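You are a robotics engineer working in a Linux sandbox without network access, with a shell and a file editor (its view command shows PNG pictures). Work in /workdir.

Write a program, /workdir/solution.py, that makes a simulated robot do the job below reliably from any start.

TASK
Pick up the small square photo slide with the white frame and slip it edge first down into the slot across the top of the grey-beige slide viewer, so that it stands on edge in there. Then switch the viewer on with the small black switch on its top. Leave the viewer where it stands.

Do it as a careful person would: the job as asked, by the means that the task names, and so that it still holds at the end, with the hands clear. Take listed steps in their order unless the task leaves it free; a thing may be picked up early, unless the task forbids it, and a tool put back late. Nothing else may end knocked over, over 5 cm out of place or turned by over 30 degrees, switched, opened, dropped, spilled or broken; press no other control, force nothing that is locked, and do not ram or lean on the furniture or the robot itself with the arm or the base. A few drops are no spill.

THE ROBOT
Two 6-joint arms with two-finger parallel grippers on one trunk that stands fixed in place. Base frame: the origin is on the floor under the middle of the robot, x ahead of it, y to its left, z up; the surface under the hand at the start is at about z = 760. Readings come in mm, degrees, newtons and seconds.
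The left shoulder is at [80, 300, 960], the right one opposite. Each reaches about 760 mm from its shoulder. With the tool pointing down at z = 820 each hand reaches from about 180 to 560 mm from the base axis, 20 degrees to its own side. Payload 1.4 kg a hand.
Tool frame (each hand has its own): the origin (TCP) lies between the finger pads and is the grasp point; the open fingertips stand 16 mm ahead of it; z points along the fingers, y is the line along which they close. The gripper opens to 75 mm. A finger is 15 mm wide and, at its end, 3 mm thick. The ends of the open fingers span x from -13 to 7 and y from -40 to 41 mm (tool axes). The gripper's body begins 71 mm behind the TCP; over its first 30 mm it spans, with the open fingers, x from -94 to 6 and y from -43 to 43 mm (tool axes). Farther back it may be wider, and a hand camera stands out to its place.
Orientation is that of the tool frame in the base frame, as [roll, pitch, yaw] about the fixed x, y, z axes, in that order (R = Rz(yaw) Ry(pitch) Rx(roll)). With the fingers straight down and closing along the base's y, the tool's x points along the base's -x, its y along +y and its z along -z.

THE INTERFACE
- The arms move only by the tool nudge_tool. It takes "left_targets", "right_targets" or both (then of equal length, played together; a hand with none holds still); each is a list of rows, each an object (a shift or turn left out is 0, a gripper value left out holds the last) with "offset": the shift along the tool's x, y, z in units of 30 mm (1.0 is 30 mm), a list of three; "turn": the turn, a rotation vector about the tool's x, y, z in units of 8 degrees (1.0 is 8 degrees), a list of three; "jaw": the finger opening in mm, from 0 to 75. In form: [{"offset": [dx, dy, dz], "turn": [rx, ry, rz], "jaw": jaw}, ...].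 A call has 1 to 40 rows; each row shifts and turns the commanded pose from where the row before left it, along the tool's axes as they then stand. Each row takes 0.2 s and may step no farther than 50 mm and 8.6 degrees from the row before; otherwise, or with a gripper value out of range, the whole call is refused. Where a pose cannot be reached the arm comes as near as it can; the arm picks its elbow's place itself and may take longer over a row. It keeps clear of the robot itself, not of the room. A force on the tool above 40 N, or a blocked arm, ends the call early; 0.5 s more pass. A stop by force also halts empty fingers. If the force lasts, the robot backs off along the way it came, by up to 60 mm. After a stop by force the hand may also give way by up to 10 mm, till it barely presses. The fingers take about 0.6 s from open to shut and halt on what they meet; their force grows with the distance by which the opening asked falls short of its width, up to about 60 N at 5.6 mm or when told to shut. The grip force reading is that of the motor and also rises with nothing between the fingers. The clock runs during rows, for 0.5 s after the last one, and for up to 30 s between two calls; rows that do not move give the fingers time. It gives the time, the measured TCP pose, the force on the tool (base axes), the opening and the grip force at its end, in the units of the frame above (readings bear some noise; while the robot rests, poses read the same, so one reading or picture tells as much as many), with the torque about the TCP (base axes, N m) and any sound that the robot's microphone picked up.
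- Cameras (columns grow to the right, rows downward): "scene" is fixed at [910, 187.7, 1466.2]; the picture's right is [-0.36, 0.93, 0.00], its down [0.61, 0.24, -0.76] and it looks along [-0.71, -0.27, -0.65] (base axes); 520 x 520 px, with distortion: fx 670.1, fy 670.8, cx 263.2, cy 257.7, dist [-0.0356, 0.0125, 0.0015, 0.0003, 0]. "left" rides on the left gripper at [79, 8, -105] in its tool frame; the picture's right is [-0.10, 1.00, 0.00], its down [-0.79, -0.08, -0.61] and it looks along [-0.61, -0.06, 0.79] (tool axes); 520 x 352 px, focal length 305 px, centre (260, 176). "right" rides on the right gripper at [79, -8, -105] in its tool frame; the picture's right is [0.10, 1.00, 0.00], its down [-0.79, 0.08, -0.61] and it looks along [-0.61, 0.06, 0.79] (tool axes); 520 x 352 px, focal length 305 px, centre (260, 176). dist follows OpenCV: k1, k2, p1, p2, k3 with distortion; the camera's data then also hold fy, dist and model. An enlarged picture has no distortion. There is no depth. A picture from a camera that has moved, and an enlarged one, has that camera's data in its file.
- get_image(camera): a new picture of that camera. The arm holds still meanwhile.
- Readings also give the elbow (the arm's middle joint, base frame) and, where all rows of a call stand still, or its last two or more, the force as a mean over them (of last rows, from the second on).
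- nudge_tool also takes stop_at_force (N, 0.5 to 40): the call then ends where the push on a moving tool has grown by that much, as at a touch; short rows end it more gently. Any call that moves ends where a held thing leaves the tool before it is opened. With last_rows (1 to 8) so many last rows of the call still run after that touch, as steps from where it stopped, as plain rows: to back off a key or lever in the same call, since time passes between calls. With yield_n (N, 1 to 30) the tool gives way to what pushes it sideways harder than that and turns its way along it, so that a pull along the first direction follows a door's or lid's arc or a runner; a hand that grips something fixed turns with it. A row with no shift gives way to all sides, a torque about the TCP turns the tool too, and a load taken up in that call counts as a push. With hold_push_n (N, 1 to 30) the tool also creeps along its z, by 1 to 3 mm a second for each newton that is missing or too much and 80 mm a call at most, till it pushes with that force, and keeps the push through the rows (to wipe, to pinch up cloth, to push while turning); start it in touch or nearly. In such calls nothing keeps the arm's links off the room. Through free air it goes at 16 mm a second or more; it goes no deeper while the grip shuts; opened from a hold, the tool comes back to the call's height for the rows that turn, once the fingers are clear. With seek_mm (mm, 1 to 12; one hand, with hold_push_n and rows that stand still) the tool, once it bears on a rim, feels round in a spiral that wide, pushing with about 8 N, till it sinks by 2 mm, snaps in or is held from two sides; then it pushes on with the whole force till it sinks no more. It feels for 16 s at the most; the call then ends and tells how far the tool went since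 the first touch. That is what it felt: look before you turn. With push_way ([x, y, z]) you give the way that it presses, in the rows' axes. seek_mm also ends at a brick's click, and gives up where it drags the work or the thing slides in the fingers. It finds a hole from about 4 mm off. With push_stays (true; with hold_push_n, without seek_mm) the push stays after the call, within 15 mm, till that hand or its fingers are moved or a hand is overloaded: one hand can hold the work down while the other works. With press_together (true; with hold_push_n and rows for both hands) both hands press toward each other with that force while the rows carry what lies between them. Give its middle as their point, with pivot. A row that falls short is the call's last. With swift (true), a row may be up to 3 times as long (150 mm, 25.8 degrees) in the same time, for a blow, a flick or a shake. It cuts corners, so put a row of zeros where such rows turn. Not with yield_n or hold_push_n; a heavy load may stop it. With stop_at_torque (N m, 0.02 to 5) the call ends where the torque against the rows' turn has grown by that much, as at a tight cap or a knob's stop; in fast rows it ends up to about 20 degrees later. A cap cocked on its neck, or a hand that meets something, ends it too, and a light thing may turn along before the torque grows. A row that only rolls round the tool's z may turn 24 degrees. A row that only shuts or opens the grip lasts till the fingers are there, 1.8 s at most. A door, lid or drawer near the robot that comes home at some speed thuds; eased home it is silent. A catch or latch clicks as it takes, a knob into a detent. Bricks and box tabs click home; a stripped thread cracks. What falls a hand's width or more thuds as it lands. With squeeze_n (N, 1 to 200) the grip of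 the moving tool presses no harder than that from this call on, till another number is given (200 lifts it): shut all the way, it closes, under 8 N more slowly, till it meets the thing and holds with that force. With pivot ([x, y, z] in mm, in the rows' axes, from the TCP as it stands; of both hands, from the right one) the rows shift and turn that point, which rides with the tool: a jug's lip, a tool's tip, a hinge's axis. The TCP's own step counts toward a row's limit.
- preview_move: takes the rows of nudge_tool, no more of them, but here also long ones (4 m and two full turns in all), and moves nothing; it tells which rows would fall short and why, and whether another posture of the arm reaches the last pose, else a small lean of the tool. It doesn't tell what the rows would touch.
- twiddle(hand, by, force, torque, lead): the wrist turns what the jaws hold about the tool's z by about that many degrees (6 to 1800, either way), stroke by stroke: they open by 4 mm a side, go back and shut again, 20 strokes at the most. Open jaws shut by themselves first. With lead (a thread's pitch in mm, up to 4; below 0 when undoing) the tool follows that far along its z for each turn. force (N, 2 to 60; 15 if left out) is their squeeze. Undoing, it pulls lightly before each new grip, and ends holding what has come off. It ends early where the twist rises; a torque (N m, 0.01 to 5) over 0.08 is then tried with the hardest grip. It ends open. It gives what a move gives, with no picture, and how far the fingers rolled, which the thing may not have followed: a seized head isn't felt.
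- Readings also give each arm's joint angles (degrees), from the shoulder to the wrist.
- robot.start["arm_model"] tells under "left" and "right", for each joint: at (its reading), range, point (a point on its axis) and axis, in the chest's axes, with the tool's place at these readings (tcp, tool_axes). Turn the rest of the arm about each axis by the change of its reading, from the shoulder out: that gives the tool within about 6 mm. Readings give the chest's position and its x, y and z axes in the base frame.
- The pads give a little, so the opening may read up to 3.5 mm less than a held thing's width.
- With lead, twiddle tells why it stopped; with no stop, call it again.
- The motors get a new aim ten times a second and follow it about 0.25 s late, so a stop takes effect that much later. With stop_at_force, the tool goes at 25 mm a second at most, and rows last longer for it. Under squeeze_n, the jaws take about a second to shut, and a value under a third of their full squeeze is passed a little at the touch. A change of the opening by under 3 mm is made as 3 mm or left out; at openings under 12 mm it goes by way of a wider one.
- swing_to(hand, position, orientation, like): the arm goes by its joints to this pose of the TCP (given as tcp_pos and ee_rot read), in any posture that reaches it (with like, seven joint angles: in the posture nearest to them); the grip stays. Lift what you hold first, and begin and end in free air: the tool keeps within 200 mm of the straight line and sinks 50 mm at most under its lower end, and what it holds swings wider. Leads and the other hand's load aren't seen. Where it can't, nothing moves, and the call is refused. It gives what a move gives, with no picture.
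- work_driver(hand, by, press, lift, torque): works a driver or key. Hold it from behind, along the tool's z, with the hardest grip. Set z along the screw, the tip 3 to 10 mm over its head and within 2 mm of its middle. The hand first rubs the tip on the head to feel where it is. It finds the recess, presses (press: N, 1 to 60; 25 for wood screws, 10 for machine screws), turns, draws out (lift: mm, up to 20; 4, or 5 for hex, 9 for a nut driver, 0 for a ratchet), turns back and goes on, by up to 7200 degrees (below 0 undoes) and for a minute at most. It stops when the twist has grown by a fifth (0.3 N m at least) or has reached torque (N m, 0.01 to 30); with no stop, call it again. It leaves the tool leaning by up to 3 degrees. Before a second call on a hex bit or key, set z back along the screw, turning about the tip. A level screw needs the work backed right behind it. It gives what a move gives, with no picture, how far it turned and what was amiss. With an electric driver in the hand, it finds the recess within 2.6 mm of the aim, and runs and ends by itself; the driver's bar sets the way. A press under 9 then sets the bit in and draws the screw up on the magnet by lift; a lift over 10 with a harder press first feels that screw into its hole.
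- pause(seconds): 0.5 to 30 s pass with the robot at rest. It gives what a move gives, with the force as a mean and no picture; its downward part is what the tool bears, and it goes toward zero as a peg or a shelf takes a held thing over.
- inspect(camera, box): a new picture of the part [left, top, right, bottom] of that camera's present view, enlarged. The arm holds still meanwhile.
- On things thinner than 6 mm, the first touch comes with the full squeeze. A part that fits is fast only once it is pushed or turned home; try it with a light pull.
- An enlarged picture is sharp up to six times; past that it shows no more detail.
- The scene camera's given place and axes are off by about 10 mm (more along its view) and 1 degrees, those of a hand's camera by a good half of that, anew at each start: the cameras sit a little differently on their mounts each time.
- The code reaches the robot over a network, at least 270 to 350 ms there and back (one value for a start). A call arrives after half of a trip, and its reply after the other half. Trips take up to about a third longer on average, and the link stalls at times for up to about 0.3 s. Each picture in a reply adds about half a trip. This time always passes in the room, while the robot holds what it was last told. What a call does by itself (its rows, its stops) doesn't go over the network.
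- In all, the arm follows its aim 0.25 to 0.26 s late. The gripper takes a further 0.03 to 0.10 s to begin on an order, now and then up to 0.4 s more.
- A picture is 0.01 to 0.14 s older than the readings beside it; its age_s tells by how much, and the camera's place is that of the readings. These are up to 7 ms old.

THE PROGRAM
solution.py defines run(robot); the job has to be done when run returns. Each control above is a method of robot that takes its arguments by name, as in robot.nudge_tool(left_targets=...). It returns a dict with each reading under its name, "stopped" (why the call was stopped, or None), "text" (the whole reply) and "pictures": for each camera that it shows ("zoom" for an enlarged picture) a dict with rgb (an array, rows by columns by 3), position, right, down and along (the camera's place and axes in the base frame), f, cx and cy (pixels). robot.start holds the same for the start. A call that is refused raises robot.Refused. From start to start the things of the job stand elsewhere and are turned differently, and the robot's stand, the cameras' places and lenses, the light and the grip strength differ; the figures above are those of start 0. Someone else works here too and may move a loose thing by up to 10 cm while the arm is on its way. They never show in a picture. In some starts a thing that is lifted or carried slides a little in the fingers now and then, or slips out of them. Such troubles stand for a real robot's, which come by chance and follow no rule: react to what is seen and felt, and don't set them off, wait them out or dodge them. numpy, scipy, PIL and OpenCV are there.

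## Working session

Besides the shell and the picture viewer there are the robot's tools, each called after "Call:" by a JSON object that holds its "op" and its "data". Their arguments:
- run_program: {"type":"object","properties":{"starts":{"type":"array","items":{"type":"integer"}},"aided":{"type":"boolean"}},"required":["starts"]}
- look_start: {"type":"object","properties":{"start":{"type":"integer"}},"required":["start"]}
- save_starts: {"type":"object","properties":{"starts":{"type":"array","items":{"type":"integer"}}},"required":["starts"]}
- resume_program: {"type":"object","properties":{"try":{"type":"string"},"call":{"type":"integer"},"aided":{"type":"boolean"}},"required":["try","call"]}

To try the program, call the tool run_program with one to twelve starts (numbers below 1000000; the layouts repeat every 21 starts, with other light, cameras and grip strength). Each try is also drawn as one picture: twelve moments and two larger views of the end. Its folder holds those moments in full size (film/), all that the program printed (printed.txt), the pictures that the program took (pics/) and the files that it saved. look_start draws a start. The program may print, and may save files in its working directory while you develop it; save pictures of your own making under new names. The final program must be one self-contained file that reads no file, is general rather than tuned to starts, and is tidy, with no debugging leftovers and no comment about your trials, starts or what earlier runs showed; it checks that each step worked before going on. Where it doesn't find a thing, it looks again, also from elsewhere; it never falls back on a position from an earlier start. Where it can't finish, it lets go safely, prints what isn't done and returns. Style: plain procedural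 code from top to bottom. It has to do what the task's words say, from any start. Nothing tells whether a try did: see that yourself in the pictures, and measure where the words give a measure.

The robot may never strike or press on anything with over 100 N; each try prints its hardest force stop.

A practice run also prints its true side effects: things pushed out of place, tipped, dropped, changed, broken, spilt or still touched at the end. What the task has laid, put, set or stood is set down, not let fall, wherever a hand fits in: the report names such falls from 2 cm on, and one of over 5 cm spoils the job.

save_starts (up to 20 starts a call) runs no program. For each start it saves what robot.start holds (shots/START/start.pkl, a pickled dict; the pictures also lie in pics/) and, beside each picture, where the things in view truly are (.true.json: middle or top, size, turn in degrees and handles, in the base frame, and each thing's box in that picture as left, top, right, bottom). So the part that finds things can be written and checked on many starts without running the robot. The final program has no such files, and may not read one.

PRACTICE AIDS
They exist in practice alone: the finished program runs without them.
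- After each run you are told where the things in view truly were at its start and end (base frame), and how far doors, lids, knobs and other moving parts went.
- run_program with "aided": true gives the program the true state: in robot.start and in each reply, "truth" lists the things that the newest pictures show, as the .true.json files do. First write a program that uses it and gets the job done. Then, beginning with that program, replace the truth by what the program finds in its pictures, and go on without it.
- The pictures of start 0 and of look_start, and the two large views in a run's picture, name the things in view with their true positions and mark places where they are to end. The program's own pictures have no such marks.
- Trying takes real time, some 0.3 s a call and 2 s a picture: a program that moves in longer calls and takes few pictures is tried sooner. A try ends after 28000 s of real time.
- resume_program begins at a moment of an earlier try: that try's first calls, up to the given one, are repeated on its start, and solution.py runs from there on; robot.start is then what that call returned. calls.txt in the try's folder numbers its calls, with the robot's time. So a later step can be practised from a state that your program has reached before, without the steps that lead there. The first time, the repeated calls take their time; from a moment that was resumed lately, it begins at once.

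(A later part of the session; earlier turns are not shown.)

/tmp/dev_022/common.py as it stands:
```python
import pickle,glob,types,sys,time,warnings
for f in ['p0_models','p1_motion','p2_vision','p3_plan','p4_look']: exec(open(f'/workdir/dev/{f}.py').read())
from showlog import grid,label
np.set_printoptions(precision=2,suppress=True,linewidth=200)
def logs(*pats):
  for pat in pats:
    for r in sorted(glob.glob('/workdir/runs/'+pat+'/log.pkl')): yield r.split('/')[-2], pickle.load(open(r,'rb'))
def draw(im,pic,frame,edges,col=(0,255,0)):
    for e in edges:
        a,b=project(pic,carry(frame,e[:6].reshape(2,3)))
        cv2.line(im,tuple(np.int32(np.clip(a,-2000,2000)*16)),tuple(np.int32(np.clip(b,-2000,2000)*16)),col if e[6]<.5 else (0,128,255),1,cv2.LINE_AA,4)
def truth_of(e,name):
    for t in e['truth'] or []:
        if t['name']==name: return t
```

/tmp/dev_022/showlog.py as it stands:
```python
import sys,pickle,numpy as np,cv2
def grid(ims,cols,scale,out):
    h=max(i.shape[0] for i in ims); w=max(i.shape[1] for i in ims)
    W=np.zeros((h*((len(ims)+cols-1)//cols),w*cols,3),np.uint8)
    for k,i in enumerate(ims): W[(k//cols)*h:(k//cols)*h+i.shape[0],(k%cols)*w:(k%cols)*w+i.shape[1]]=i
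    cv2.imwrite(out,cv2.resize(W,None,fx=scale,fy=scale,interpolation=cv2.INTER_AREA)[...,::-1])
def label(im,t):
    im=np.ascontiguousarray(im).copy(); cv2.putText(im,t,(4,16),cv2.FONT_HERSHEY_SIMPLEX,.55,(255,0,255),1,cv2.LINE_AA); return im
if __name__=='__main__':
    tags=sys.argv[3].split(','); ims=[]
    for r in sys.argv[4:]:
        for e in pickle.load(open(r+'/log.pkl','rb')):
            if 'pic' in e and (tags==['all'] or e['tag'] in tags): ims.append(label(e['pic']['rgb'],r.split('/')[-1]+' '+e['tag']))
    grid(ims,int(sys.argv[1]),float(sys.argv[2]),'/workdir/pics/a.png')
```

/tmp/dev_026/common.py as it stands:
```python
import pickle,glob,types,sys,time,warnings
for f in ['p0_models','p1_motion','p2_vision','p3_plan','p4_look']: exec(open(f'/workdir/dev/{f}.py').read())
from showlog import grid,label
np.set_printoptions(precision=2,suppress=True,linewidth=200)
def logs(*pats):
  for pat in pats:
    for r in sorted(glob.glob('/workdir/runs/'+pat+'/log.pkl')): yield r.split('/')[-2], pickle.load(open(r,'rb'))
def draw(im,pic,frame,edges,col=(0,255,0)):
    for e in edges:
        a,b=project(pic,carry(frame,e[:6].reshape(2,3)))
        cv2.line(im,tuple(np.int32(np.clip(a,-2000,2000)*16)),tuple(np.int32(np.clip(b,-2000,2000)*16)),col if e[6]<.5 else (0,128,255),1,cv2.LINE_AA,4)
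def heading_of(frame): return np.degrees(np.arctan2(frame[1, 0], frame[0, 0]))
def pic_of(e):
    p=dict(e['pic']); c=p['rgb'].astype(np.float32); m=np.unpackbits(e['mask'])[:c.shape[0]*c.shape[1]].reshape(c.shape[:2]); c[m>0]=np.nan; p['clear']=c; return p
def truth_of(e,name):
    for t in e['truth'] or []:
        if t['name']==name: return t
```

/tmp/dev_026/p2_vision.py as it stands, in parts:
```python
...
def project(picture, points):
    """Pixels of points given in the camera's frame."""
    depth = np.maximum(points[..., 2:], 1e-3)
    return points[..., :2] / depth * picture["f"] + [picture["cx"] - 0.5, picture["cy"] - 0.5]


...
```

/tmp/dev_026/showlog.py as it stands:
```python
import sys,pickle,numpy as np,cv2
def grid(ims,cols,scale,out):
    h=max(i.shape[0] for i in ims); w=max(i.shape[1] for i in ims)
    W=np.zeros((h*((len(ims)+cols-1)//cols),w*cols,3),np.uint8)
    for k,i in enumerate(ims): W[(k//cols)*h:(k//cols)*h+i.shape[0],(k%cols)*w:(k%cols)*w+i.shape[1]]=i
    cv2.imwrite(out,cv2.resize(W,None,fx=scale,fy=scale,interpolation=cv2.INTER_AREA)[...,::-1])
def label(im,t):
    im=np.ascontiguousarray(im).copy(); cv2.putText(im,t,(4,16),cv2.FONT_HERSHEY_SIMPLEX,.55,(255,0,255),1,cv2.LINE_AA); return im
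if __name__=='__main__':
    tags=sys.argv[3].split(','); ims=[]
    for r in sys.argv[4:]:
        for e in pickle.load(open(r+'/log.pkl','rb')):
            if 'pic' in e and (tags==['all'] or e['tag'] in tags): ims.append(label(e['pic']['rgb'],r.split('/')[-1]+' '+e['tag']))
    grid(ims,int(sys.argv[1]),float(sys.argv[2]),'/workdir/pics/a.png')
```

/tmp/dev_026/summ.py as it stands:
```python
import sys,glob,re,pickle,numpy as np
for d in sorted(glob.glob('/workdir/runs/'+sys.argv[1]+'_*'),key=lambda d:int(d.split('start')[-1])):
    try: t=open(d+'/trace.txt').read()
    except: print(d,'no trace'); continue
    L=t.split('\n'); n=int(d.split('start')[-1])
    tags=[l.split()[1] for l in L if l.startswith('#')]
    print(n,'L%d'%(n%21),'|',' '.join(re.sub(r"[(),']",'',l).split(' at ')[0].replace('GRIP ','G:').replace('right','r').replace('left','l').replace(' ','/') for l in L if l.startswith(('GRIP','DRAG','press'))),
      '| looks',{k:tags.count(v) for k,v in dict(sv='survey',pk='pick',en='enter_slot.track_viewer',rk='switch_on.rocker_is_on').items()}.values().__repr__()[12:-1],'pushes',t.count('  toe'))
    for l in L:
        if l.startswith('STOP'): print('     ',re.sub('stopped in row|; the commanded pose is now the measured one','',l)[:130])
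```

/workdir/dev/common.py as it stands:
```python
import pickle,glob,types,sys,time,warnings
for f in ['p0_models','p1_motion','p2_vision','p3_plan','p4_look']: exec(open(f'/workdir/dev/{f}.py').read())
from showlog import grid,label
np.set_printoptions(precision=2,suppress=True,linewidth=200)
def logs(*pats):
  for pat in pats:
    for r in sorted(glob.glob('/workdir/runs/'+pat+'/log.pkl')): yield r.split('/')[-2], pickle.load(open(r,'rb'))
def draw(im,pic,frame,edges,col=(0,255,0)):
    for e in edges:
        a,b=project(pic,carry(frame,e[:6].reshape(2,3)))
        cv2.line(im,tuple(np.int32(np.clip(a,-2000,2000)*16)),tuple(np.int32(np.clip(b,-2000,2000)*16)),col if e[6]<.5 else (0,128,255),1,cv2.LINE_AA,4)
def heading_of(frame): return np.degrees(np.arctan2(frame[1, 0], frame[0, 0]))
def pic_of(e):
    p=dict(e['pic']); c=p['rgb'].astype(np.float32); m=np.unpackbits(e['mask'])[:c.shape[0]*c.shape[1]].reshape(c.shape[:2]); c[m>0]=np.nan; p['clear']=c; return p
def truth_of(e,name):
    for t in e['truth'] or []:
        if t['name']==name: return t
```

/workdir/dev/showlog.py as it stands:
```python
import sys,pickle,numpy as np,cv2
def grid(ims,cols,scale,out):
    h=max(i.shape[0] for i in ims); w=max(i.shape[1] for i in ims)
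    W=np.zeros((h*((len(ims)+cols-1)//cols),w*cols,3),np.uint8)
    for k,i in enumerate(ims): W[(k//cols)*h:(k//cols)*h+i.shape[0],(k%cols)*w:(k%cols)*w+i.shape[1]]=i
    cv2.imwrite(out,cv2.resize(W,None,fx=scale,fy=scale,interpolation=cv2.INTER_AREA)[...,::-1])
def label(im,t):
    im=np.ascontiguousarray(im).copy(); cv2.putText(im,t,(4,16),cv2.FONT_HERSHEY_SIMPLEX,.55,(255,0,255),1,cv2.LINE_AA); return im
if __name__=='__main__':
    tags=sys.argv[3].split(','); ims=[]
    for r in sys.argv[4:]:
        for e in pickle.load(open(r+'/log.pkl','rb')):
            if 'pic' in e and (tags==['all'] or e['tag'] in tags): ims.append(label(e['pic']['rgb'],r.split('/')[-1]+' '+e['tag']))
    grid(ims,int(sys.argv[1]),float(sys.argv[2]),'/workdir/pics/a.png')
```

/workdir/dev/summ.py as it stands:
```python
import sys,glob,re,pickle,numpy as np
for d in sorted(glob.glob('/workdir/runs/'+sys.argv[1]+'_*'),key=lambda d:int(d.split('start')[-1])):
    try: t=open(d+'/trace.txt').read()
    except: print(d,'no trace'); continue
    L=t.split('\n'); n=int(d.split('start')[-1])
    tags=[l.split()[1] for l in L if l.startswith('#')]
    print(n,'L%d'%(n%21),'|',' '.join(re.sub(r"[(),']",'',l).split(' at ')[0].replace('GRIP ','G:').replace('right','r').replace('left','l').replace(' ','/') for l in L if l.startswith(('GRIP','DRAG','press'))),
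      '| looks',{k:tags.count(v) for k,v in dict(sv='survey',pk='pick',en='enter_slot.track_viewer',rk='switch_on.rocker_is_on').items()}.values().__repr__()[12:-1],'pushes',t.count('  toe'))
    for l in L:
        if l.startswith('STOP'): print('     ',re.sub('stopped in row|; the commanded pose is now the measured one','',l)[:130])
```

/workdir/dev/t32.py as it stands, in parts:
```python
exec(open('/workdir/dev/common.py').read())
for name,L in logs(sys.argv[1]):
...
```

Call:
{"op": "run_program", "data": {"starts": [77,78,79,80,81,82,83,84,85,86,93,94], "aided": true}}

```text
start 77: the program ran to its end; ended at 107 s after 71 calls; force stops 0; side effects: none; picture: runs/029_start77/film.png
truly, at the start (base frame, mm): photo slide middle [382.0, -141.0, 761.0], turned -119.0 degrees; slide viewer switch middle [469.0, 45.0, 849.0], turned to -0.0 degrees (shut 0.0, open 24.0); battery tester button middle [620.0, 330.0, 784.0], slid to -0.0 (shut 0.0, open 2.0); rechargeable battery middle [630.0, 270.0, 767.0], turned 90.0 degrees; rechargeable battery middle [630.0, 230.0, 767.0], turned -105.0 degrees; battery tester middle [640.0, 350.0, 773.0], turned -90.0 degrees; coin middle [590.0, -460.0, 761.0], turned -30.0 degrees; slide viewer middle [443.0, 20.0, 802.0], turned 90.0 degrees; coin middle [595.0, -496.0, 761.0], turned -30.0 degrees; counting money jar middle [705.0, -370.0, 830.0], turned -90.0 degrees; coin middle [585.0, -532.0, 761.0], turned -30.0 degrees; coin middle [629.0, -532.0, 761.0], turned -30.0 degrees; tin of metal polish middle [410.0, -640.0, 771.0], turned -90.0 degrees; lever nutcracker middle [650.0, 630.0, 794.0], turned -90.0 degrees
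truly, at the end (base frame, mm): photo slide middle [422.0, 20.0, 807.0], turned 90.0 degrees; slide viewer switch middle [468.0, 45.0, 849.0], turned to 24.0 degrees (shut 0.0, open 24.0); tin of metal polish middle [410.0, -640.0, 771.0], turned -90.0 degrees; coin middle [590.0, -460.0, 761.0], turned -30.0 degrees; battery tester button middle [620.0, 330.0, 784.0], slid to -0.0 (shut 0.0, open 2.0); coin middle [595.0, -496.0, 761.0], turned -30.0 degrees; battery tester middle [640.0, 350.0, 773.0], turned -90.0 degrees; coin middle [630.0, -460.0, 761.0], turned -30.0 degrees; rechargeable battery middle [630.0, 270.0, 767.0], turned 90.0 degrees; coin middle [638.0, -496.0, 761.0], turned -30.0 degrees; rechargeable battery middle [630.0, 230.0, 767.0], turned -105.0 degrees; coin middle [671.0, -460.0, 761.0], turned -30.0 degrees; slide viewer middle [444.0, 20.0, 802.0], turned 90.0 degrees; counting money jar middle [705.0, -370.0, 830.0], turned -90.0 degrees; coin middle [680.0, -496.0, 761.0], turned -30.0 degrees; felt polishing block middle [420.0, -770.0, 789.0], turned -90.0 degrees
truly, parts that move: slide viewer switch turns from 0 (shut) to 24 (open) degrees: -0 at the start, -0 to 24 on the way, 24 at the end; battery tester button slides from 0 (shut) to 2 (open) mm: -0 at the start, -0 to -0 on the way, -0 at the end; money jar lid turns from 0 (shut) to 110 (open) degrees: -0 at the start, -0 to -0 on the way, -0 at the end
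Done: the slide stands in the slot and the viewer is on.

start 78: the program ran to its end; ended at 184 s after 119 calls; force stops 0; side effects: none; picture: runs/029_start78/film.png
truly, at the start (base frame, mm): photo slide middle [467.0, -77.0, 761.0], turned -22.0 degrees; slide viewer slot top [521.0, 70.0, 782.0], turned 90.0 degrees; slide viewer switch middle [569.0, 95.0, 849.0], turned to -0.0 degrees (shut 0.0, open 24.0); slide viewer middle [543.0, 70.0, 802.0], turned 90.0 degrees; battery tester button middle [720.0, 380.0, 784.0], slid to -0.0 (shut 0.0, open 2.0); rechargeable battery middle [730.0, 280.0, 767.0], turned -105.0 degrees; rechargeable battery middle [730.0, 320.0, 767.0], turned 90.0 degrees; coin middle [730.0, -410.0, 761.0], turned -30.0 degrees; battery tester middle [740.0, 400.0, 773.0], turned -90.0 degrees; money jar lid middle [799.0, -320.0, 898.0], turned to -0.0 degrees (shut 0.0, open 110.0); coin middle [771.0, -410.0, 761.0], turned -30.0 degrees; counting money jar middle [805.0, -320.0, 830.0], turned -90.0 degrees; money jar zero button middle [830.0, -320.0, 909.0], slid to -0.0 (shut 0.0, open 2.0)
truly, at the end (base frame, mm): slide viewer slot top [521.0, 70.0, 782.0], turned 90.0 degrees; slide viewer switch middle [567.0, 95.0, 849.0], turned to 24.0 degrees (shut 0.0, open 24.0); tin of metal polish middle [510.0, -590.0, 771.0], turned -90.0 degrees; slide viewer middle [544.0, 70.0, 802.0], turned 90.0 degrees; coin middle [690.0, -410.0, 761.0], turned -30.0 degrees; coin middle [685.0, -482.0, 761.0], turned -30.0 degrees; coin middle [695.0, -446.0, 761.0], turned -30.0 degrees; battery tester button middle [720.0, 380.0, 784.0], slid to -0.0 (shut 0.0, open 2.0)
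truly, parts that move: slide viewer switch turns from 0 (shut) to 24 (open) degrees: -0 at the start, -0 to 24 on the way, 24 at the end; battery tester button slides from 0 (shut) to 2 (open) mm: -0 at the start, -0 to -0 on the way, -0 at the end; money jar lid turns from 0 (shut) to 110 (open) degrees: -0 at the start, -0 to -0 on the way, -0 at the end; money jar zero button slides from 0 (shut) to 2 (open) mm: -0 at the start, -0 to -0 on the way, -0 at the end
Looking again: the slide is not where it was
Done: the slide stands in the slot and the viewer is on.

start 79: the program ran to its end; ended at 118 s after 83 calls; force stops 0; side effects: none; picture: runs/029_start79/film.png
truly, at the start (base frame, mm): photo slide middle [445.0, -205.0, 761.0], turned -179.0 degrees; slide viewer slot top [471.0, -30.0, 782.0], turned 90.0 degrees; slide viewer switch middle [519.0, -5.0, 849.0], turned to -0.0 degrees (shut 0.0, open 24.0); battery tester button middle [670.0, 280.0, 784.0], slid to -0.0 (shut 0.0, open 2.0); slide viewer middle [493.0, -30.0, 802.0], turned 90.0 degrees; battery tester middle [690.0, 300.0, 773.0], turned -90.0 degrees; rechargeable battery middle [680.0, 220.0, 767.0], turned 90.0 degrees; rechargeable battery middle [680.0, 180.0, 767.0], turned -105.0 degrees; coin middle [640.0, -510.0, 761.0], turned -30.0 degrees; coin middle [645.0, -546.0, 761.0], turned -30.0 degrees; money jar lid middle [749.0, -420.0, 898.0], turned to -0.0 degrees (shut 0.0, open 110.0); coin middle [680.0, -510.0, 761.0], turned -30.0 degrees; counting money jar middle [755.0, -420.0, 830.0], turned -90.0 degrees; coin middle [635.0, -582.0, 761.0], turned -30.0 degrees; coin middle [688.0, -546.0, 761.0], turned -30.0 degrees; money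 jar zero button middle [780.0, -420.0, 909.0], slid to -0.0 (shut 0.0, open 2.0)
truly, at the end (base frame, mm): photo slide middle [470.0, -29.0, 807.0], turned -91.0 degrees; slide viewer slot top [471.0, -30.0, 782.0], turned 90.0 degrees; slide viewer switch middle [517.0, -5.0, 849.0], turned to 24.0 degrees (shut 0.0, open 24.0); tin of metal polish middle [460.0, -690.0, 771.0], turned -90.0 degrees; coin middle [640.0, -510.0, 761.0], turned -30.0 degrees; battery tester button middle [670.0, 280.0, 784.0], slid to -0.0 (shut 0.0, open 2.0); slide viewer middle [493.0, -30.0, 802.0], turned 90.0 degrees; coin middle [645.0, -546.0, 761.0], turned -30.0 degrees; battery tester middle [690.0, 300.0, 773.0], turned -90.0 degrees; coin middle [635.0, -582.0, 761.0], turned -30.0 degrees; coin middle [680.0, -510.0, 761.0], turned -30.0 degrees; rechargeable battery middle [680.0, 220.0, 767.0], turned 90.0 degrees
truly, parts that move: slide viewer switch turns from 0 (shut) to 24 (open) degrees: -0 at the start, -0 to 24 on the way, 24 at the end; battery tester button slides from 0 (shut) to 2 (open) mm: -0 at the start, -0 to -0 on the way, -0 at the end; money jar lid turns from 0 (shut) to 110 (open) degrees: -0 at the start, -0 to -0 on the way, -0 at the end; money jar zero button slides from 0 (shut) to 2 (open) mm: -0 at the start, -0 to -0 on the way, -0 at the end
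Looking again: the switch's outline is not seen
Done: the slide stands in the slot and the viewer is on.

start 80: the program ran to its end; ended at 128 s after 88 calls; force stops 0; side effects: none; picture: runs/029_start80/film.png
truly, at the start (base frame, mm): photo slide middle [516.0, -172.0, 761.0], turned 112.0 degrees; slide viewer slot top [471.0, 70.0, 782.0], turned 90.0 degrees; slide viewer switch middle [519.0, 95.0, 849.0], turned to -0.0 degrees (shut 0.0, open 24.0); slide viewer middle [493.0, 70.0, 802.0], turned 90.0 degrees; battery tester button middle [670.0, 380.0, 784.0], slid to -0.0 (shut 0.0, open 2.0); rechargeable battery middle [680.0, 320.0, 767.0], turned 90.0 degrees; rechargeable battery middle [680.0, 280.0, 767.0], turned -105.0 degrees; battery tester middle [690.0, 400.0, 773.0], turned -90.0 degrees; money jar lid middle [749.0, -320.0, 898.0], turned to -0.0 degrees (shut 0.0, open 110.0); counting money jar middle [755.0, -320.0, 830.0], turned -90.0 degrees; money jar zero button middle [780.0, -320.0, 909.0], slid to -0.0 (shut 0.0, open 2.0); music box middle [680.0, -630.0, 795.0], turned -90.0 degrees
truly, at the end (base frame, mm): photo slide middle [471.0, 68.0, 807.0], turned 1.0 degrees; slide viewer slot top [471.0, 70.0, 782.0], turned 90.0 degrees; slide viewer switch middle [518.0, 95.0, 849.0], turned to 24.0 degrees (shut 0.0, open 24.0); tin of metal polish middle [460.0, -590.0, 771.0], turned -90.0 degrees; coin middle [640.0, -410.0, 761.0], turned -30.0 degrees; slide viewer middle [494.0, 70.0, 802.0], turned 90.0 degrees; coin middle [635.0, -482.0, 761.0], turned -30.0 degrees; coin middle [645.0, -446.0, 761.0], turned -30.0 degrees; battery tester button middle [670.0, 380.0, 784.0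], slid to -0.0 (shut 0.0, open 2.0); rechargeable battery middle [680.0, 320.0, 767.0], turned 90.0 degrees; coin middle [680.0, -410.0, 761.0], turned -30.0 degrees; battery tester middle [690.0, 400.0, 773.0], turned -90.0 degrees; rechargeable battery middle [680.0, 280.0, 767.0], turned -105.0 degrees; coin middle [679.0, -482.0, 761.0], turned -30.0 degrees; coin middle [688.0, -446.0, 761.0], turned -30.0 degrees; lantern crank middle [480.0, 760.0, 794.0], turned to 0.0 degrees (shut 0.0, open 360.0)
truly, parts that move: slide viewer switch turns from 0 (shut) to 24 (open) degrees: -0 at the start, -0 to 24 on the way, 24 at the end; battery tester button slides from 0 (shut) to 2 (open) mm: -0 at the start, -0 to -0 on the way, -0 at the end; money jar lid turns from 0 (shut) to 110 (open) degrees: -0 at the start, -0 to -0 on the way, -0 at the end; money jar zero button slides from 0 (shut) to 2 (open) mm: -0 at the start, -0 to -0 on the way, -0 at the end; lantern crank turns from 0 (shut) to 360 (open) degrees: 0 at the start, 0 to 0 on the way, 0 at the end
Looking again: the switch's outline is not seen
Done: the slide stands in the slot and the viewer is on.

start 81: the program ran to its end; ended at 99 s after 71 calls; force stops 0; side effects: none; picture: runs/029_start81/film.png
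truly, at the start (base frame, mm): photo slide middle [376.0, 10.0, 761.0], turned 31.0 degrees; slide viewer slot top [471.0, 20.0, 782.0], turned 90.0 degrees; slide viewer switch middle [519.0, 45.0, 849.0], turned to -0.0 degrees (shut 0.0, open 24.0); battery tester button middle [670.0, 330.0, 784.0], slid to -0.0 (shut 0.0, open 2.0); rechargeable battery middle [680.0, 270.0, 767.0], turned 90.0 degrees; slide viewer middle [493.0, 20.0, 802.0], turned 90.0 degrees; rechargeable battery middle [680.0, 230.0, 767.0], turned -105.0 degrees; battery tester middle [690.0, 350.0, 773.0], turned -90.0 degrees; counting money jar middle [755.0, -370.0, 830.0], turned -90.0 degrees; lantern crank middle [480.0, 710.0, 794.0], turned to 0.0 degrees (shut 0.0, open 360.0)
truly, at the end (base frame, mm): photo slide middle [472.0, 17.0, 807.0], turned -179.0 degrees; slide viewer slot top [472.0, 20.0, 782.0], turned 91.0 degrees; slide viewer switch middle [518.0, 45.0, 849.0], turned to 24.0 degrees (shut 0.0, open 24.0); tin of metal polish middle [460.0, -640.0, 771.0], turned -90.0 degrees; coin middle [640.0, -460.0, 761.0], turned -30.0 degrees; coin middle [645.0, -496.0, 761.0], turned -30.0 degrees; battery tester button middle [670.0, 330.0, 784.0], slid to -0.0 (shut 0.0, open 2.0); lantern crank middle [480.0, 710.0, 794.0], turned to 0.0 degrees (shut 0.0, open 360.0); battery tester middle [690.0, 350.0, 773.0], turned -90.0 degrees; coin middle [680.0, -460.0, 761.0], turned -30.0 degrees; rechargeable battery middle [680.0, 270.0, 767.0], turned 90.0 degrees; slide viewer middle [494.0, 20.0, 802.0], turned 91.0 degrees; coin middle [688.0, -496.0, 761.0], turned -30.0 degrees; lantern switch middle [431.0, 780.0, 809.0], turned to -0.0 degrees (shut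 0.0, open 24.0); rechargeable battery middle [680.0, 230.0, 767.0], turned -105.0 degrees; coin middle [679.0, -532.0, 761.0], turned -30.0 degrees
truly, parts that move: slide viewer switch turns from 0 (shut) to 24 (open) degrees: -0 at the start, -0 to 24 on the way, 24 at the end; battery tester button slides from 0 (shut) to 2 (open) mm: -0 at the start, -0 to -0 on the way, -0 at the end; lantern crank turns from 0 (shut) to 360 (open) degrees: 0 at the start, 0 to 0 on the way, 0 at the end; lantern switch turns from 0 (shut) to 24 (open) degrees: -0 at the start, -0 to -0 on the way, -0 at the end; money jar lid turns from 0 (shut) to 110 (open) degrees: -0 at the start, -0 to -0 on the way, -0 at the end
Done: the slide stands in the slot and the viewer is on.

start 82: the program ran to its end; ended at 167 s after 115 calls; force stops 0; side effects: none; picture: runs/029_start82/film.png
truly, at the start (base frame, mm): photo slide middle [451.0, -96.0, 761.0], turned -40.0 degrees; slide viewer slot top [421.0, 20.0, 782.0], turned 90.0 degrees; slide viewer switch middle [469.0, 45.0, 849.0], turned to -0.0 degrees (shut 0.0, open 24.0); battery tester button middle [620.0, 330.0, 784.0], slid to -0.0 (shut 0.0, open 2.0); rechargeable battery middle [630.0, 270.0, 767.0], turned 90.0 degrees; rechargeable battery middle [630.0, 230.0, 767.0], turned -105.0 degrees; battery tester middle [640.0, 350.0, 773.0], turned -90.0 degrees; coin middle [590.0, -460.0, 761.0], turned -30.0 degrees; slide viewer middle [443.0, 20.0, 802.0], turned 90.0 degrees; coin middle [595.0, -496.0, 761.0], turned -30.0 degrees; coin middle [630.0, -460.0, 761.0], turned -30.0 degrees; money jar lid middle [699.0, -370.0, 898.0], turned to -0.0 degrees (shut 0.0,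 open 110.0); counting money jar middle [705.0, -370.0, 830.0], turned -90.0 degrees; coin middle [585.0, -532.0, 761.0], turned -30.0 degrees; coin middle [638.0, -496.0, 761.0], turned -30.0 degrees; coin middle [671.0, -460.0, 761.0], turned -30.0 degrees
truly, at the end (base frame, mm): photo slide middle [421.0, 20.0, 807.0], turned -180.0 degrees; slide viewer slot top [421.0, 20.0, 782.0], turned 90.0 degrees; slide viewer switch middle [467.0, 45.0, 849.0], turned to 24.0 degrees (shut 0.0, open 24.0); tin of metal polish middle [410.0, -640.0, 771.0], turned -90.0 degrees; coin middle [590.0, -460.0, 761.0], turned -30.0 degrees; battery tester button middle [620.0, 330.0, 784.0], slid to -0.0 (shut 0.0, open 2.0); coin middle [595.0, -496.0, 761.0], turned -30.0 degrees; coin middle [585.0, -532.0, 761.0], turned -30.0 degrees; battery tester middle [640.0, 350.0, 773.0], turned -90.0 degrees; coin middle [630.0, -460.0, 761.0], turned -30.0 degrees; rechargeable battery middle [630.0, 270.0, 767.0], turned 90.0 degrees; coin middle [638.0, -496.0, 761.0], turned -30.0 degrees; rechargeable battery middle [630.0, 230.0, 767.0], turned -105.0 degrees; coin middle [629.0, -532.0, 761.0], turned -30.0 degrees; money jar lid middle [699.0, -370.0, 898.0], turned to -0.0 degrees (shut 0.0, open 110.0); slide viewer middle [443.0, 20.0, 802.0], turned 90.0 degrees
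truly, parts that move: slide viewer switch turns from 0 (shut) to 24 (open) degrees: -0 at the start, -0 to 24 on the way, 24 at the end; battery tester button slides from 0 (shut) to 2 (open) mm: -0 at the start, -0 to -0 on the way, -0 at the end; money jar lid turns from 0 (shut) to 110 (open) degrees: -0 at the start, -0 to -0 on the way, -0 at the end; money jar zero button slides from 0 (shut) to 2 (open) mm: -0 at the start, -0 to -0 on the way, -0 at the end
Looking again: the slide is not where it was
Done: the slide stands in the slot and the viewer is on.

start 83: the program ran to its end; ended at 102 s after 68 calls; force stops 0; side effects: none; picture: runs/029_start83/film.png
truly, at the start (base frame, mm): photo slide middle [429.0, -167.0, 761.0], turned 141.0 degrees; slide viewer slot top [471.0, 70.0, 782.0], turned 90.0 degrees; slide viewer switch middle [519.0, 95.0, 849.0], turned to -0.0 degrees (shut 0.0, open 24.0); slide viewer middle [493.0, 70.0, 802.0], turned 90.0 degrees; coin middle [640.0, -410.0, 761.0], turned -30.0 degrees; battery tester button middle [670.0, 380.0, 784.0], slid to -0.0 (shut 0.0, open 2.0); rechargeable battery middle [680.0, 320.0, 767.0], turned 90.0 degrees; rechargeable battery middle [680.0, 280.0, 767.0], turned -105.0 degrees; coin middle [645.0, -446.0, 761.0], turned -30.0 degrees; coin middle [635.0, -482.0, 761.0], turned -30.0 degrees; coin middle [680.0, -410.0, 761.0], turned -30.0 degrees; battery tester middle [690.0, 400.0, 773.0], turned -90.0 degrees; coin middle [688.0, -446.0, 761.0], turned -30.0 degrees; money jar lid middle [749.0, -320.0, 898.0], turned to -0.0 degrees (shut 0.0, open 110.0); coin middle [679.0, -482.0, 761.0], turned -30.0 degrees; counting money jar middle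 [755.0, -320.0, 830.0], turned -90.0 degrees
truly, at the end (base frame, mm): photo slide middle [472.0, 69.0, 807.0], turned 0.0 degrees; slide viewer slot top [471.0, 70.0, 782.0], turned 90.0 degrees; slide viewer switch middle [517.0, 95.0, 849.0], turned to 24.0 degrees (shut 0.0, open 24.0); tin of metal polish middle [460.0, -590.0, 771.0], turned -90.0 degrees; coin middle [640.0, -410.0, 761.0], turned -30.0 degrees; coin middle [635.0, -482.0, 761.0], turned -30.0 degrees; coin middle [645.0, -446.0, 761.0], turned -30.0 degrees; slide viewer middle [493.0, 70.0, 802.0], turned 90.0 degrees; battery tester button middle [670.0, 380.0, 784.0], slid to -0.0 (shut 0.0, open 2.0); felt polishing block middle [470.0, -720.0, 789.0], turned -90.0 degrees; coin middle [680.0, -410.0, 761.0], turned -30.0 degrees; rechargeable battery middle [680.0, 320.0, 767.0], turned 90.0 degrees; battery tester middle [690.0, 400.0, 773.0], turned -90.0 degrees; rechargeable battery middle [680.0, 280.0, 767.0], turned -105.0 degrees; coin middle [679.0, -482.0, 761.0], turned -30.0 degrees; coin middle [688.0, -446.0, 761.0], turned -30.0 degrees
truly, parts that move: slide viewer switch turns from 0 (shut) to 24 (open) degrees: -0 at the start, -0 to 24 on the way, 24 at the end; battery tester button slides from 0 (shut) to 2 (open) mm: -0 at the start, -0 to -0 on the way, -0 at the end; money jar lid turns from 0 (shut) to 110 (open) degrees: -0 at the start, -0 to -0 on the way, -0 at the end; money jar zero button slides from 0 (shut) to 2 (open) mm: -0 at the start, -0 to -0 on the way, -0 at the end
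Done: the slide stands in the slot and the viewer is on.

start 84: the program ran to its end; ended at 104 s after 75 calls; force stops 0; side effects: none; picture: runs/029_start84/film.png
truly, at the start (base frame, mm): photo slide middle [422.0, -151.0, 761.0], turned -104.0 degrees; slide viewer slot top [471.0, 70.0, 782.0], turned 90.0 degrees; slide viewer switch middle [519.0, 95.0, 849.0], turned to -0.0 degrees (shut 0.0, open 24.0); slide viewer middle [493.0, 70.0, 802.0], turned 90.0 degrees; coin middle [640.0, -410.0, 761.0], turned -30.0 degrees; battery tester button middle [670.0, 380.0, 784.0], slid to -0.0 (shut 0.0, open 2.0); coin middle [645.0, -446.0, 761.0], turned -30.0 degrees; rechargeable battery middle [680.0, 320.0, 767.0], turned 90.0 degrees; rechargeable battery middle [680.0, 280.0, 767.0], turned -105.0 degrees; coin middle [635.0, -482.0, 761.0], turned -30.0 degrees; coin middle [680.0, -410.0, 761.0], turned -30.0 degrees; battery tester middle [690.0, 400.0, 773.0], turned -90.0 degrees; coin middle [688.0, -446.0, 761.0], turned -30.0 degrees; money jar lid middle [749.0, -320.0, 898.0], turned to -0.0 degrees (shut 0.0, open 110.0); coin middle [679.0, -482.0, 761.0], turned -30.0 degrees; counting money jar middle [755.0, -320.0, 830.0], turned -90.0 degrees
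truly, at the end (base frame, mm): photo slide middle [472.0, 68.0, 807.0], turned 0.0 degrees; slide viewer slot top [471.0, 70.0, 782.0], turned 90.0 degrees; slide viewer switch middle [517.0, 95.0, 849.0], turned to 24.0 degrees (shut 0.0, open 24.0); tin of metal polish middle [460.0, -590.0, 771.0], turned -90.0 degrees; coin middle [640.0, -410.0, 761.0], turned -30.0 degrees; coin middle [635.0, -482.0, 761.0], turned -30.0 degrees; coin middle [645.0, -446.0, 761.0], turned -30.0 degrees; slide viewer middle [493.0, 70.0, 802.0], turned 90.0 degrees; battery tester button middle [670.0, 380.0, 784.0], slid to -0.0 (shut 0.0, open 2.0); rechargeable battery middle [680.0, 320.0, 767.0], turned 90.0 degrees; felt polishing block middle [470.0, -720.0, 789.0], turned -90.0 degrees; battery tester middle [690.0, 400.0, 773.0], turned -90.0 degrees; coin middle [680.0, -410.0, 761.0], turned -30.0 degrees; rechargeable battery middle [680.0, 280.0, 767.0], turned -105.0 degrees; coin middle [679.0, -482.0, 761.0], turned -30.0 degrees; coin middle [688.0, -446.0, 761.0], turned -30.0 degrees
truly, parts that move: slide viewer switch turns from 0 (shut) to 24 (open) degrees: -0 at the start, -0 to 24 on the way, 24 at the end; battery tester button slides from 0 (shut) to 2 (open) mm: -0 at the start, -0 to -0 on the way, -0 at the end; money jar lid turns from 0 (shut) to 110 (open) degrees: -0 at the start, -0 to -0 on the way, -0 at the end
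Done: the slide stands in the slot and the viewer is on.

start 85: the program ran to its end; ended at 173 s after 108 calls; force stops 0; side effects: none; picture: runs/029_start85/film.png
truly, at the start (base frame, mm): photo slide middle [462.0, -241.0, 761.0], turned -22.0 degrees; slide viewer switch middle [519.0, 45.0, 849.0], turned to -0.0 degrees (shut 0.0, open 24.0); battery tester button middle [670.0, 330.0, 784.0], slid to -0.0 (shut 0.0, open 2.0); rechargeable battery middle [680.0, 270.0, 767.0], turned 90.0 degrees; slide viewer middle [493.0, 20.0, 802.0], turned 90.0 degrees; rechargeable battery middle [680.0, 230.0, 767.0], turned -105.0 degrees; battery tester middle [690.0, 350.0, 773.0], turned -90.0 degrees; coin middle [635.0, -532.0, 761.0], turned -30.0 degrees; tin of metal polish middle [460.0, -640.0, 771.0], turned -90.0 degrees; coin middle [679.0, -532.0, 761.0], turned -30.0 degrees
truly, at the end (base frame, mm): slide viewer switch middle [518.0, 45.0, 849.0], turned to 24.0 degrees (shut 0.0, open 24.0); tin of metal polish middle [460.0, -640.0, 771.0], turned -90.0 degrees; coin middle [640.0, -460.0, 761.0], turned -30.0 degrees; battery tester button middle [670.0, 330.0, 784.0], slid to -0.0 (shut 0.0, open 2.0); battery tester middle [690.0, 350.0, 773.0], turned -90.0 degrees; coin middle [680.0, -460.0, 761.0], turned -30.0 degrees; rechargeable battery middle [680.0, 270.0, 767.0], turned 90.0 degrees; slide viewer middle [494.0, 20.0, 802.0], turned 90.0 degrees; rechargeable battery middle [680.0, 230.0, 767.0], turned -105.0 degrees
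truly, parts that move: slide viewer switch turns from 0 (shut) to 24 (open) degrees: -0 at the start, -0 to 24 on the way, 24 at the end; battery tester button slides from 0 (shut) to 2 (open) mm: -0 at the start, -0 to -0 on the way, -0 at the end; money jar lid turns from 0 (shut) to 110 (open) degrees: -0 at the start, -0 to -0 on the way, -0 at the end
Looking again: the slide is not where it was
Done: the slide stands in the slot and the viewer is on.

start 86: the program ran to its end; ended at 119 s after 80 calls; force stops 0; side effects: none; picture: runs/029_start86/film.png
truly, at the start (base frame, mm): photo slide middle [340.0, 4.0, 761.0], turned 9.0 degrees; slide viewer slot top [421.0, 20.0, 782.0], turned 90.0 degrees; slide viewer switch middle [469.0, 45.0, 849.0], turned to -0.0 degrees (shut 0.0, open 24.0); battery tester button middle [620.0, 330.0, 784.0], slid to -0.0 (shut 0.0, open 2.0); rechargeable battery middle [630.0, 270.0, 767.0], turned 90.0 degrees; rechargeable battery middle [630.0, 230.0, 767.0], turned -105.0 degrees; battery tester middle [640.0, 350.0, 773.0], turned -90.0 degrees; slide viewer middle [443.0, 20.0, 802.0], turned 90.0 degrees; coin middle [595.0, -496.0, 761.0], turned -30.0 degrees; money jar lid middle [699.0, -370.0, 898.0], turned to -0.0 degrees (shut 0.0, open 110.0); counting money jar middle [705.0, -370.0, 830.0], turned -90.0 degrees; coin middle [585.0, -532.0, 761.0], turned -30.0 degrees; money jar zero button middle [730.0, -370.0, 909.0], slid to -0.0 (shut 0.0, open 2.0); coin middle [629.0, -532.0, 761.0], turned -30.0 degrees; tin of metal polish middle [410.0, -640.0, 771.0], turned -90.0 degrees; coin middle [680.0, -496.0, 761.0], turned -30.0 degrees
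truly, at the end (base frame, mm): photo slide middle [422.0, 22.0, 807.0], turned -180.0 degrees; slide viewer switch middle [467.0, 45.0, 849.0], turned to 24.0 degrees (shut 0.0, open 24.0); tin of metal polish middle [410.0, -640.0, 771.0], turned -90.0 degrees; coin middle [590.0, -460.0, 761.0], turned -30.0 degrees; battery tester button middle [620.0, 330.0, 784.0], slid to -0.0 (shut 0.0, open 2.0); coin middle [595.0, -496.0, 761.0], turned -30.0 degrees; coin middle [585.0, -532.0, 761.0], turned -30.0 degrees; battery tester middle [640.0, 350.0, 773.0], turned -90.0 degrees; coin middle [630.0, -460.0, 761.0], turned -30.0 degrees; rechargeable battery middle [630.0, 270.0, 767.0], turned 90.0 degrees; coin middle [638.0, -496.0, 761.0], turned -30.0 degrees; rechargeable battery middle [630.0, 230.0, 767.0], turned -105.0 degrees; money jar lid middle [699.0, -370.0, 898.0], turned to -0.0 degrees (shut 0.0, open 110.0); coin middle [629.0, -532.0, 761.0], turned -30.0 degrees; slide viewer middle [443.0, 20.0, 802.0], turned 90.0 degrees; coin middle [671.0, -460.0, 761.0], turned -30.0 degrees
truly, parts that move: slide viewer switch turns from 0 (shut) to 24 (open) degrees: -0 at the start, -0 to 24 on the way, 24 at the end; battery tester button slides from 0 (shut) to 2 (open) mm: -0 at the start, -0 to -0 on the way, -0 at the end; money jar lid turns from 0 (shut) to 110 (open) degrees: -0 at the start, -0 to -0 on the way, -0 at the end; money jar zero button slides from 0 (shut) to 2 (open) mm: -0 at the start, -0 to -0 on the way, -0 at the end
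Done: the slide stands in the slot and the viewer is on.

start 93: the program ran to its end; ended at 217 s after 148 calls; force stops 0; side effects: none; picture: runs/029_start93/film.png
truly, at the start (base frame, mm): photo slide middle [575.0, -154.0, 761.0], turned 59.0 degrees; slide viewer switch middle [569.0, 45.0, 849.0], turned to -0.0 degrees (shut 0.0, open 24.0); slide viewer middle [543.0, 20.0, 802.0], turned 90.0 degrees; battery tester button middle [720.0, 330.0, 784.0], slid to -0.0 (shut 0.0, open 2.0); rechargeable battery middle [730.0, 270.0, 767.0], turned 90.0 degrees; rechargeable battery middle [730.0, 230.0, 767.0], turned -105.0 degrees; battery tester middle [740.0, 350.0, 773.0], turned -90.0 degrees; lantern crank middle [530.0, 710.0, 794.0], turned to 0.0 degrees (shut 0.0, open 360.0)
truly, at the end (base frame, mm): photo slide middle [519.0, 20.0, 807.0], turned 0.0 degrees; slide viewer slot top [521.0, 20.0, 782.0], turned 90.0 degrees; slide viewer switch middle [567.0, 45.0, 849.0], turned to 24.0 degrees (shut 0.0, open 24.0); tin of metal polish middle [510.0, -640.0, 771.0], turned -90.0 degrees; lantern crank middle [530.0, 710.0, 794.0], turned to 0.0 degrees (shut 0.0, open 360.0); battery tester button middle [720.0, 330.0, 784.0], slid to -0.0 (shut 0.0, open 2.0)
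truly, parts that move: slide viewer switch turns from 0 (shut) to 24 (open) degrees: -0 at the start, -0 to 24 on the way, 24 at the end; battery tester button slides from 0 (shut) to 2 (open) mm: -0 at the start, -0 to -0 on the way, -0 at the end; lantern crank turns from 0 (shut) to 360 (open) degrees: 0 at the start, 0 to 0 on the way, 0 at the end; money jar lid turns from 0 (shut) to 110 (open) degrees: -0 at the start, -0 to -0 on the way, -0 at the end
Looking again: the slide is not where it was
Looking again: the fingers did not come down beside the slide
Done: the slide stands in the slot and the viewer is on.

start 94: the program ran to its end; ended at 127 s after 85 calls; force stops 0; side effects: none; picture: runs/029_start94/film.png
truly, at the start (base frame, mm): photo slide middle [373.0, -151.0, 761.0], turned 86.0 degrees; slide viewer slot top [471.0, 20.0, 782.0], turned 90.0 degrees; slide viewer switch middle [519.0, 45.0, 849.0], turned to -0.0 degrees (shut 0.0, open 24.0); battery tester button middle [670.0, 330.0, 784.0], slid to -0.0 (shut 0.0, open 2.0); rechargeable battery middle [680.0, 270.0, 767.0], turned 90.0 degrees; slide viewer middle [493.0, 20.0, 802.0], turned 90.0 degrees; rechargeable battery middle [680.0, 230.0, 767.0], turned -105.0 degrees; coin middle [640.0, -460.0, 761.0], turned -30.0 degrees; battery tester middle [690.0, 350.0, 773.0], turned -90.0 degrees; coin middle [645.0, -496.0, 761.0], turned -30.0 degrees; coin middle [680.0, -460.0, 761.0], turned -30.0 degrees; coin middle [635.0, -532.0, 761.0], turned -30.0 degrees; money jar lid middle [749.0, -370.0, 898.0], turned to -0.0 degrees (shut 0.0, open 110.0); tin of metal polish middle [460.0, -640.0, 771.0], turned -90.0 degrees; counting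 money jar middle [755.0, -370.0, 830.0], turned -90.0 degrees; coin middle [688.0, -496.0, 761.0], turned -30.0 degrees
truly, at the end (base frame, mm): photo slide middle [472.0, 18.0, 807.0], turned -179.0 degrees; slide viewer slot top [471.0, 20.0, 782.0], turned 90.0 degrees; slide viewer switch middle [518.0, 45.0, 849.0], turned to 24.0 degrees (shut 0.0, open 24.0); tin of metal polish middle [460.0, -640.0, 771.0], turned -90.0 degrees; coin middle [640.0, -460.0, 761.0], turned -30.0 degrees; coin middle [645.0, -496.0, 761.0], turned -30.0 degrees; battery tester button middle [670.0, 330.0, 784.0], slid to -0.0 (shut 0.0, open 2.0); coin middle [635.0, -532.0, 761.0], turned -30.0 degrees; battery tester middle [690.0, 350.0, 773.0], turned -90.0 degrees; coin middle [680.0, -460.0, 761.0], turned -30.0 degrees; rechargeable battery middle [680.0, 270.0, 767.0], turned 90.0 degrees; slide viewer middle [494.0, 20.0, 802.0], turned 90.0 degrees; coin middle [688.0, -496.0, 761.0], turned -30.0 degrees; rechargeable battery middle [680.0, 230.0, 767.0], turned -105.0 degrees; coin middle [679.0, -532.0, 761.0], turned -30.0 degrees; money jar lid middle [749.0, -370.0, 898.0], turned to -0.0 degrees (shut 0.0, open 110.0)
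truly, parts that move: slide viewer switch turns from 0 (shut) to 24 (open) degrees: -0 at the start, -0 to 24 on the way, 24 at the end; battery tester button slides from 0 (shut) to 2 (open) mm: -0 at the start, -0 to -0 on the way, -0 at the end; money jar lid turns from 0 (shut) to 110 (open) degrees: -0 at the start, -0 to -0 on the way, -0 at the end
Looking again: the slide is not where it was
Done: the slide stands in the slot and the viewer is on.
```

```bash
cd /workdir && python3 dev/summ.py 029; for s in 78 85; do grep -E "^#" runs/029_start$s/trace.txt | tail -1 | cut -c1-150; done; for d in 026_start67 029_start79 029_start80; do echo == $d; grep -B5 -A7 "outline is not seen" runs/$d/trace.txt | sed -e 's/ jaw.*//' | cut -c1-120; done; echo == 93; grep -B14 "did not come down" runs/029_start93/trace.txt | grep -E "tips|GRIP" | sed -e 's/.*tilt/tilt/'; grep GRIP runs/029_start93/trace.txt
```

```text
77 L14 | G:r/331/30 press/l/-17 | looks [1, 4, 3, 3] pushes 9
78 L15 | G:r/158/0 G:r/250/0 G:r/94/30 press/l/-22 | looks [4, 11, 4, 3] pushes 10
79 L16 | G:r/90/30 press/r/-22 | looks [1, 5, 4, 5] pushes 13
80 L17 | G:r/293/25 press/l/-17 | looks [1, 4, 4, 6] pushes 9
81 L18 | G:l/36/30 press/l/-22 | looks [1, 5, 3, 3] pushes 11
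82 L19 | G:r/142/10 G:r/110/30 G:r/288/30 press/l/-17 | looks [5, 11, 3, 3] pushes 14
83 L20 | G:r/319/30 press/l/-17 | looks [1, 4, 4, 3] pushes 8
84 L0 | G:r/76/30 press/l/-17 | looks [1, 6, 3, 3] pushes 10
85 L1 | G:r/68/30 G:r/153/0 G:r/95/30 press/l/-22 | looks [5, 11, 3, 3] pushes 8
86 L2 | G:l/12/30 press/l/-17 | looks [1, 5, 4, 3] pushes 11
93 L9 | G:r/237/-30 G:r/237/-30 G:r/95/30 G:r/95/30 press/l/-32 | looks [6, 19, 4, 5] pushes 11
94 L10 | G:r/86/30 G:r/87/30 press/l/-22 | looks [2, 7, 4, 3] pushes 10
#37 switch_on.rocker_is_on t 178.1 tcp [564.1  90.8 894.8] jaw 0.0 S [523.0, 71.0, 807.0] 90 V [544.0, 70.0, 802.0]
#36 switch_on.rocker_is_on t 168.3 tcp [516.5  46.8 897. ] jaw 0.0 S [473.0, 19.0, 807.0] 90 V [494.0, 20.0, 802.0]
== 026_start67
#27 switch_on.rocker_is_on t 103.5 tcp [462.5  90.1 904.1]
      ring [55.5 26.2  0.8]
      on False [1.0] [ 3.9  1.4 -0.2]
#28 switch_on.rocker_is_on t 106.3 tcp [463.7  93.6 892.5]
      ring [56.1 23.3  0.8]
PRINT Looking again: the switch's outline is not seen
#29 switch_on.face_viewer t 109.0 tcp [347.9  66.9 915.2]
      [0.95, 0.58, 0.58, 0.94, 0.91] [420.7  65.5 762.6] 0.6 tilt [ 3.6 -1.4] trust 1.0 
#30 switch_on.rocker_is_on t 112.3 tcp [461.8  90.1 905.8]
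      ring [53.5 27.6  0.8]
      on False [1.0] [ 2.7  2.7 -1. ]
#31 switch_on.rocker_is_on t 114.1 tcp [462.   93.3 894.3]
      ring [51.1 25.5  0.8]
== 029_start79
#22 switch_on.rocker_is_on t 77.9 tcp [508.   -3.1 895.5]
      ring [48.  25.8  0.8]
      on False [1.0] [-1.   1.3 -2.6]
#23 switch_on.rocker_is_on t 82.9 tcp [510.9  -2.1 890. ]
      ring [56.  26.6  0.7]
PRINT Looking again: the switch's outline is not seen
#24 switch_on.face_viewer t 87.0 tcp [396.2 -23.2 919.9]
      [0.96, 0.52, 0.49, 0.66, 0.53] [472.1 -23.9 764.4] -1.7 tilt [-1.1  1.6] trust 1.0 
#25 switch_on.rocker_is_on t 92.4 tcp [513.3   2.1 907.1]
      ring [56.6 26.6  0.8]
      on False [1.0] [1.7 1.5 3.5]
#26 switch_on.rocker_is_on t 95.2 tcp [512.9   1.2 899.8]
      ring [47.7 25.2  0.8]
== 029_start80
#23 switch_on.rocker_is_on t 96.2 tcp [512.8  93.1 891.8]
      ring [52.7 24.   0.8]
      on False [0.74] [-7.9 -0.8  2.1]
#24 switch_on.rocker_is_on t 98.9 tcp [505.4  93.4 896.3]
      ring [57.8 23.4  0.8]
PRINT Looking again: the switch's outline is not seen
#25 switch_on.face_viewer t 102.8 tcp [391.7  67.9 921.7]
      [0.87, 0.43, 0.61, 0.47, 0.51] [473.1  63.7 762.6] -0.3 tilt [0.4 1.1] trust 1.0 
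#26 switch_on.rocker_is_on t 106.9 tcp [513.6  86.9 908.4]
      ring [52.5 29.   0.8]
      on False [1.0] [ 0.8  4.1 -0.1]
#27 switch_on.rocker_is_on t 111.0 tcp [514.7  92.5 895. ]
      ring [52.5 25.1  0.8]
== 93
tilt [-4.5  1.3] trust 0.2  tips [-0.6 -4.7 31.7 -0.6 -4.7 32. ]
tilt [-4.3  2. ] trust 0.3  tips [-1.8 -0.1  6.6 -1.8 -0.1  7.4]
tilt [-4.3  2.4] trust 0.4  tips [-1.7  0.5  1.6 -1.6  0.5  2.7]
tilt [-4.3  2.7] trust 0.3  tips [-1.7  0.4  1.3 -1.5  0.4  2.7]
tilt [-4.3  3. ] trust 0.4  tips [-1.6  0.3  1.3 -1.1  0.2  3.1]
tilt [-4.1  3.1] trust 0.4  tips [-1.6  0.2  1.1 -0.8  0.2  3.2]
GRIP ('right', 237, -30) at [ 591.8 -147.9]
GRIP ('right', 237, -30) at [ 633.7 -120. ]
GRIP ('right', 95, 30) at [ 474.2 -159.3]
GRIP ('right', 95, 30) at [ 474.1 -159.4]
```

```bash
cd /workdir && cat > dev/t33.py <<'EOF'
exec(open('/workdir/dev/common.py').read())
ims=[]
for pat,idx in (('026_start67',[27,28]),('029_start79',[22,23]),('029_start80',[22,23,24,27])):
    for name,L in logs(pat):
        for i in idx:
            e=L[i]; p=e['pic']; im=np.ascontiguousarray(p['rgb']).copy()
            m=np.isnan(pic_of(e)['clear'][...,0]); im[m]=im[m]//2+np.uint8([60,0,0])
            f=e['fits'][0]; draw(im,p,f[4],f[1],(255,0,255)); draw(im,p,f[0],f[1])
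            c=project(p,f[4][:3,3]).astype(int); h=int(p['f']/f[4][2,3]*24)
            im=cv2.copyMakeBorder(im,300,300,300,300,0)[c[1]+300-h:c[1]+300+h,c[0]+300-h:c[0]+300+h]
            im=cv2.resize(im,(300,300)); cv2.putText(im,'%s %d %.2f'%(name[-2:],i,f[2]),(5,20),0,0.6,(255,255,0),2); ims.append(im)
cv2.imwrite('/workdir/pics/a.png',np.vstack([np.hstack(ims[:4]),np.hstack(ims[4:])])[...,::-1])
EOF
cd dev && python3 t33.py
```

```text
(no output)
```

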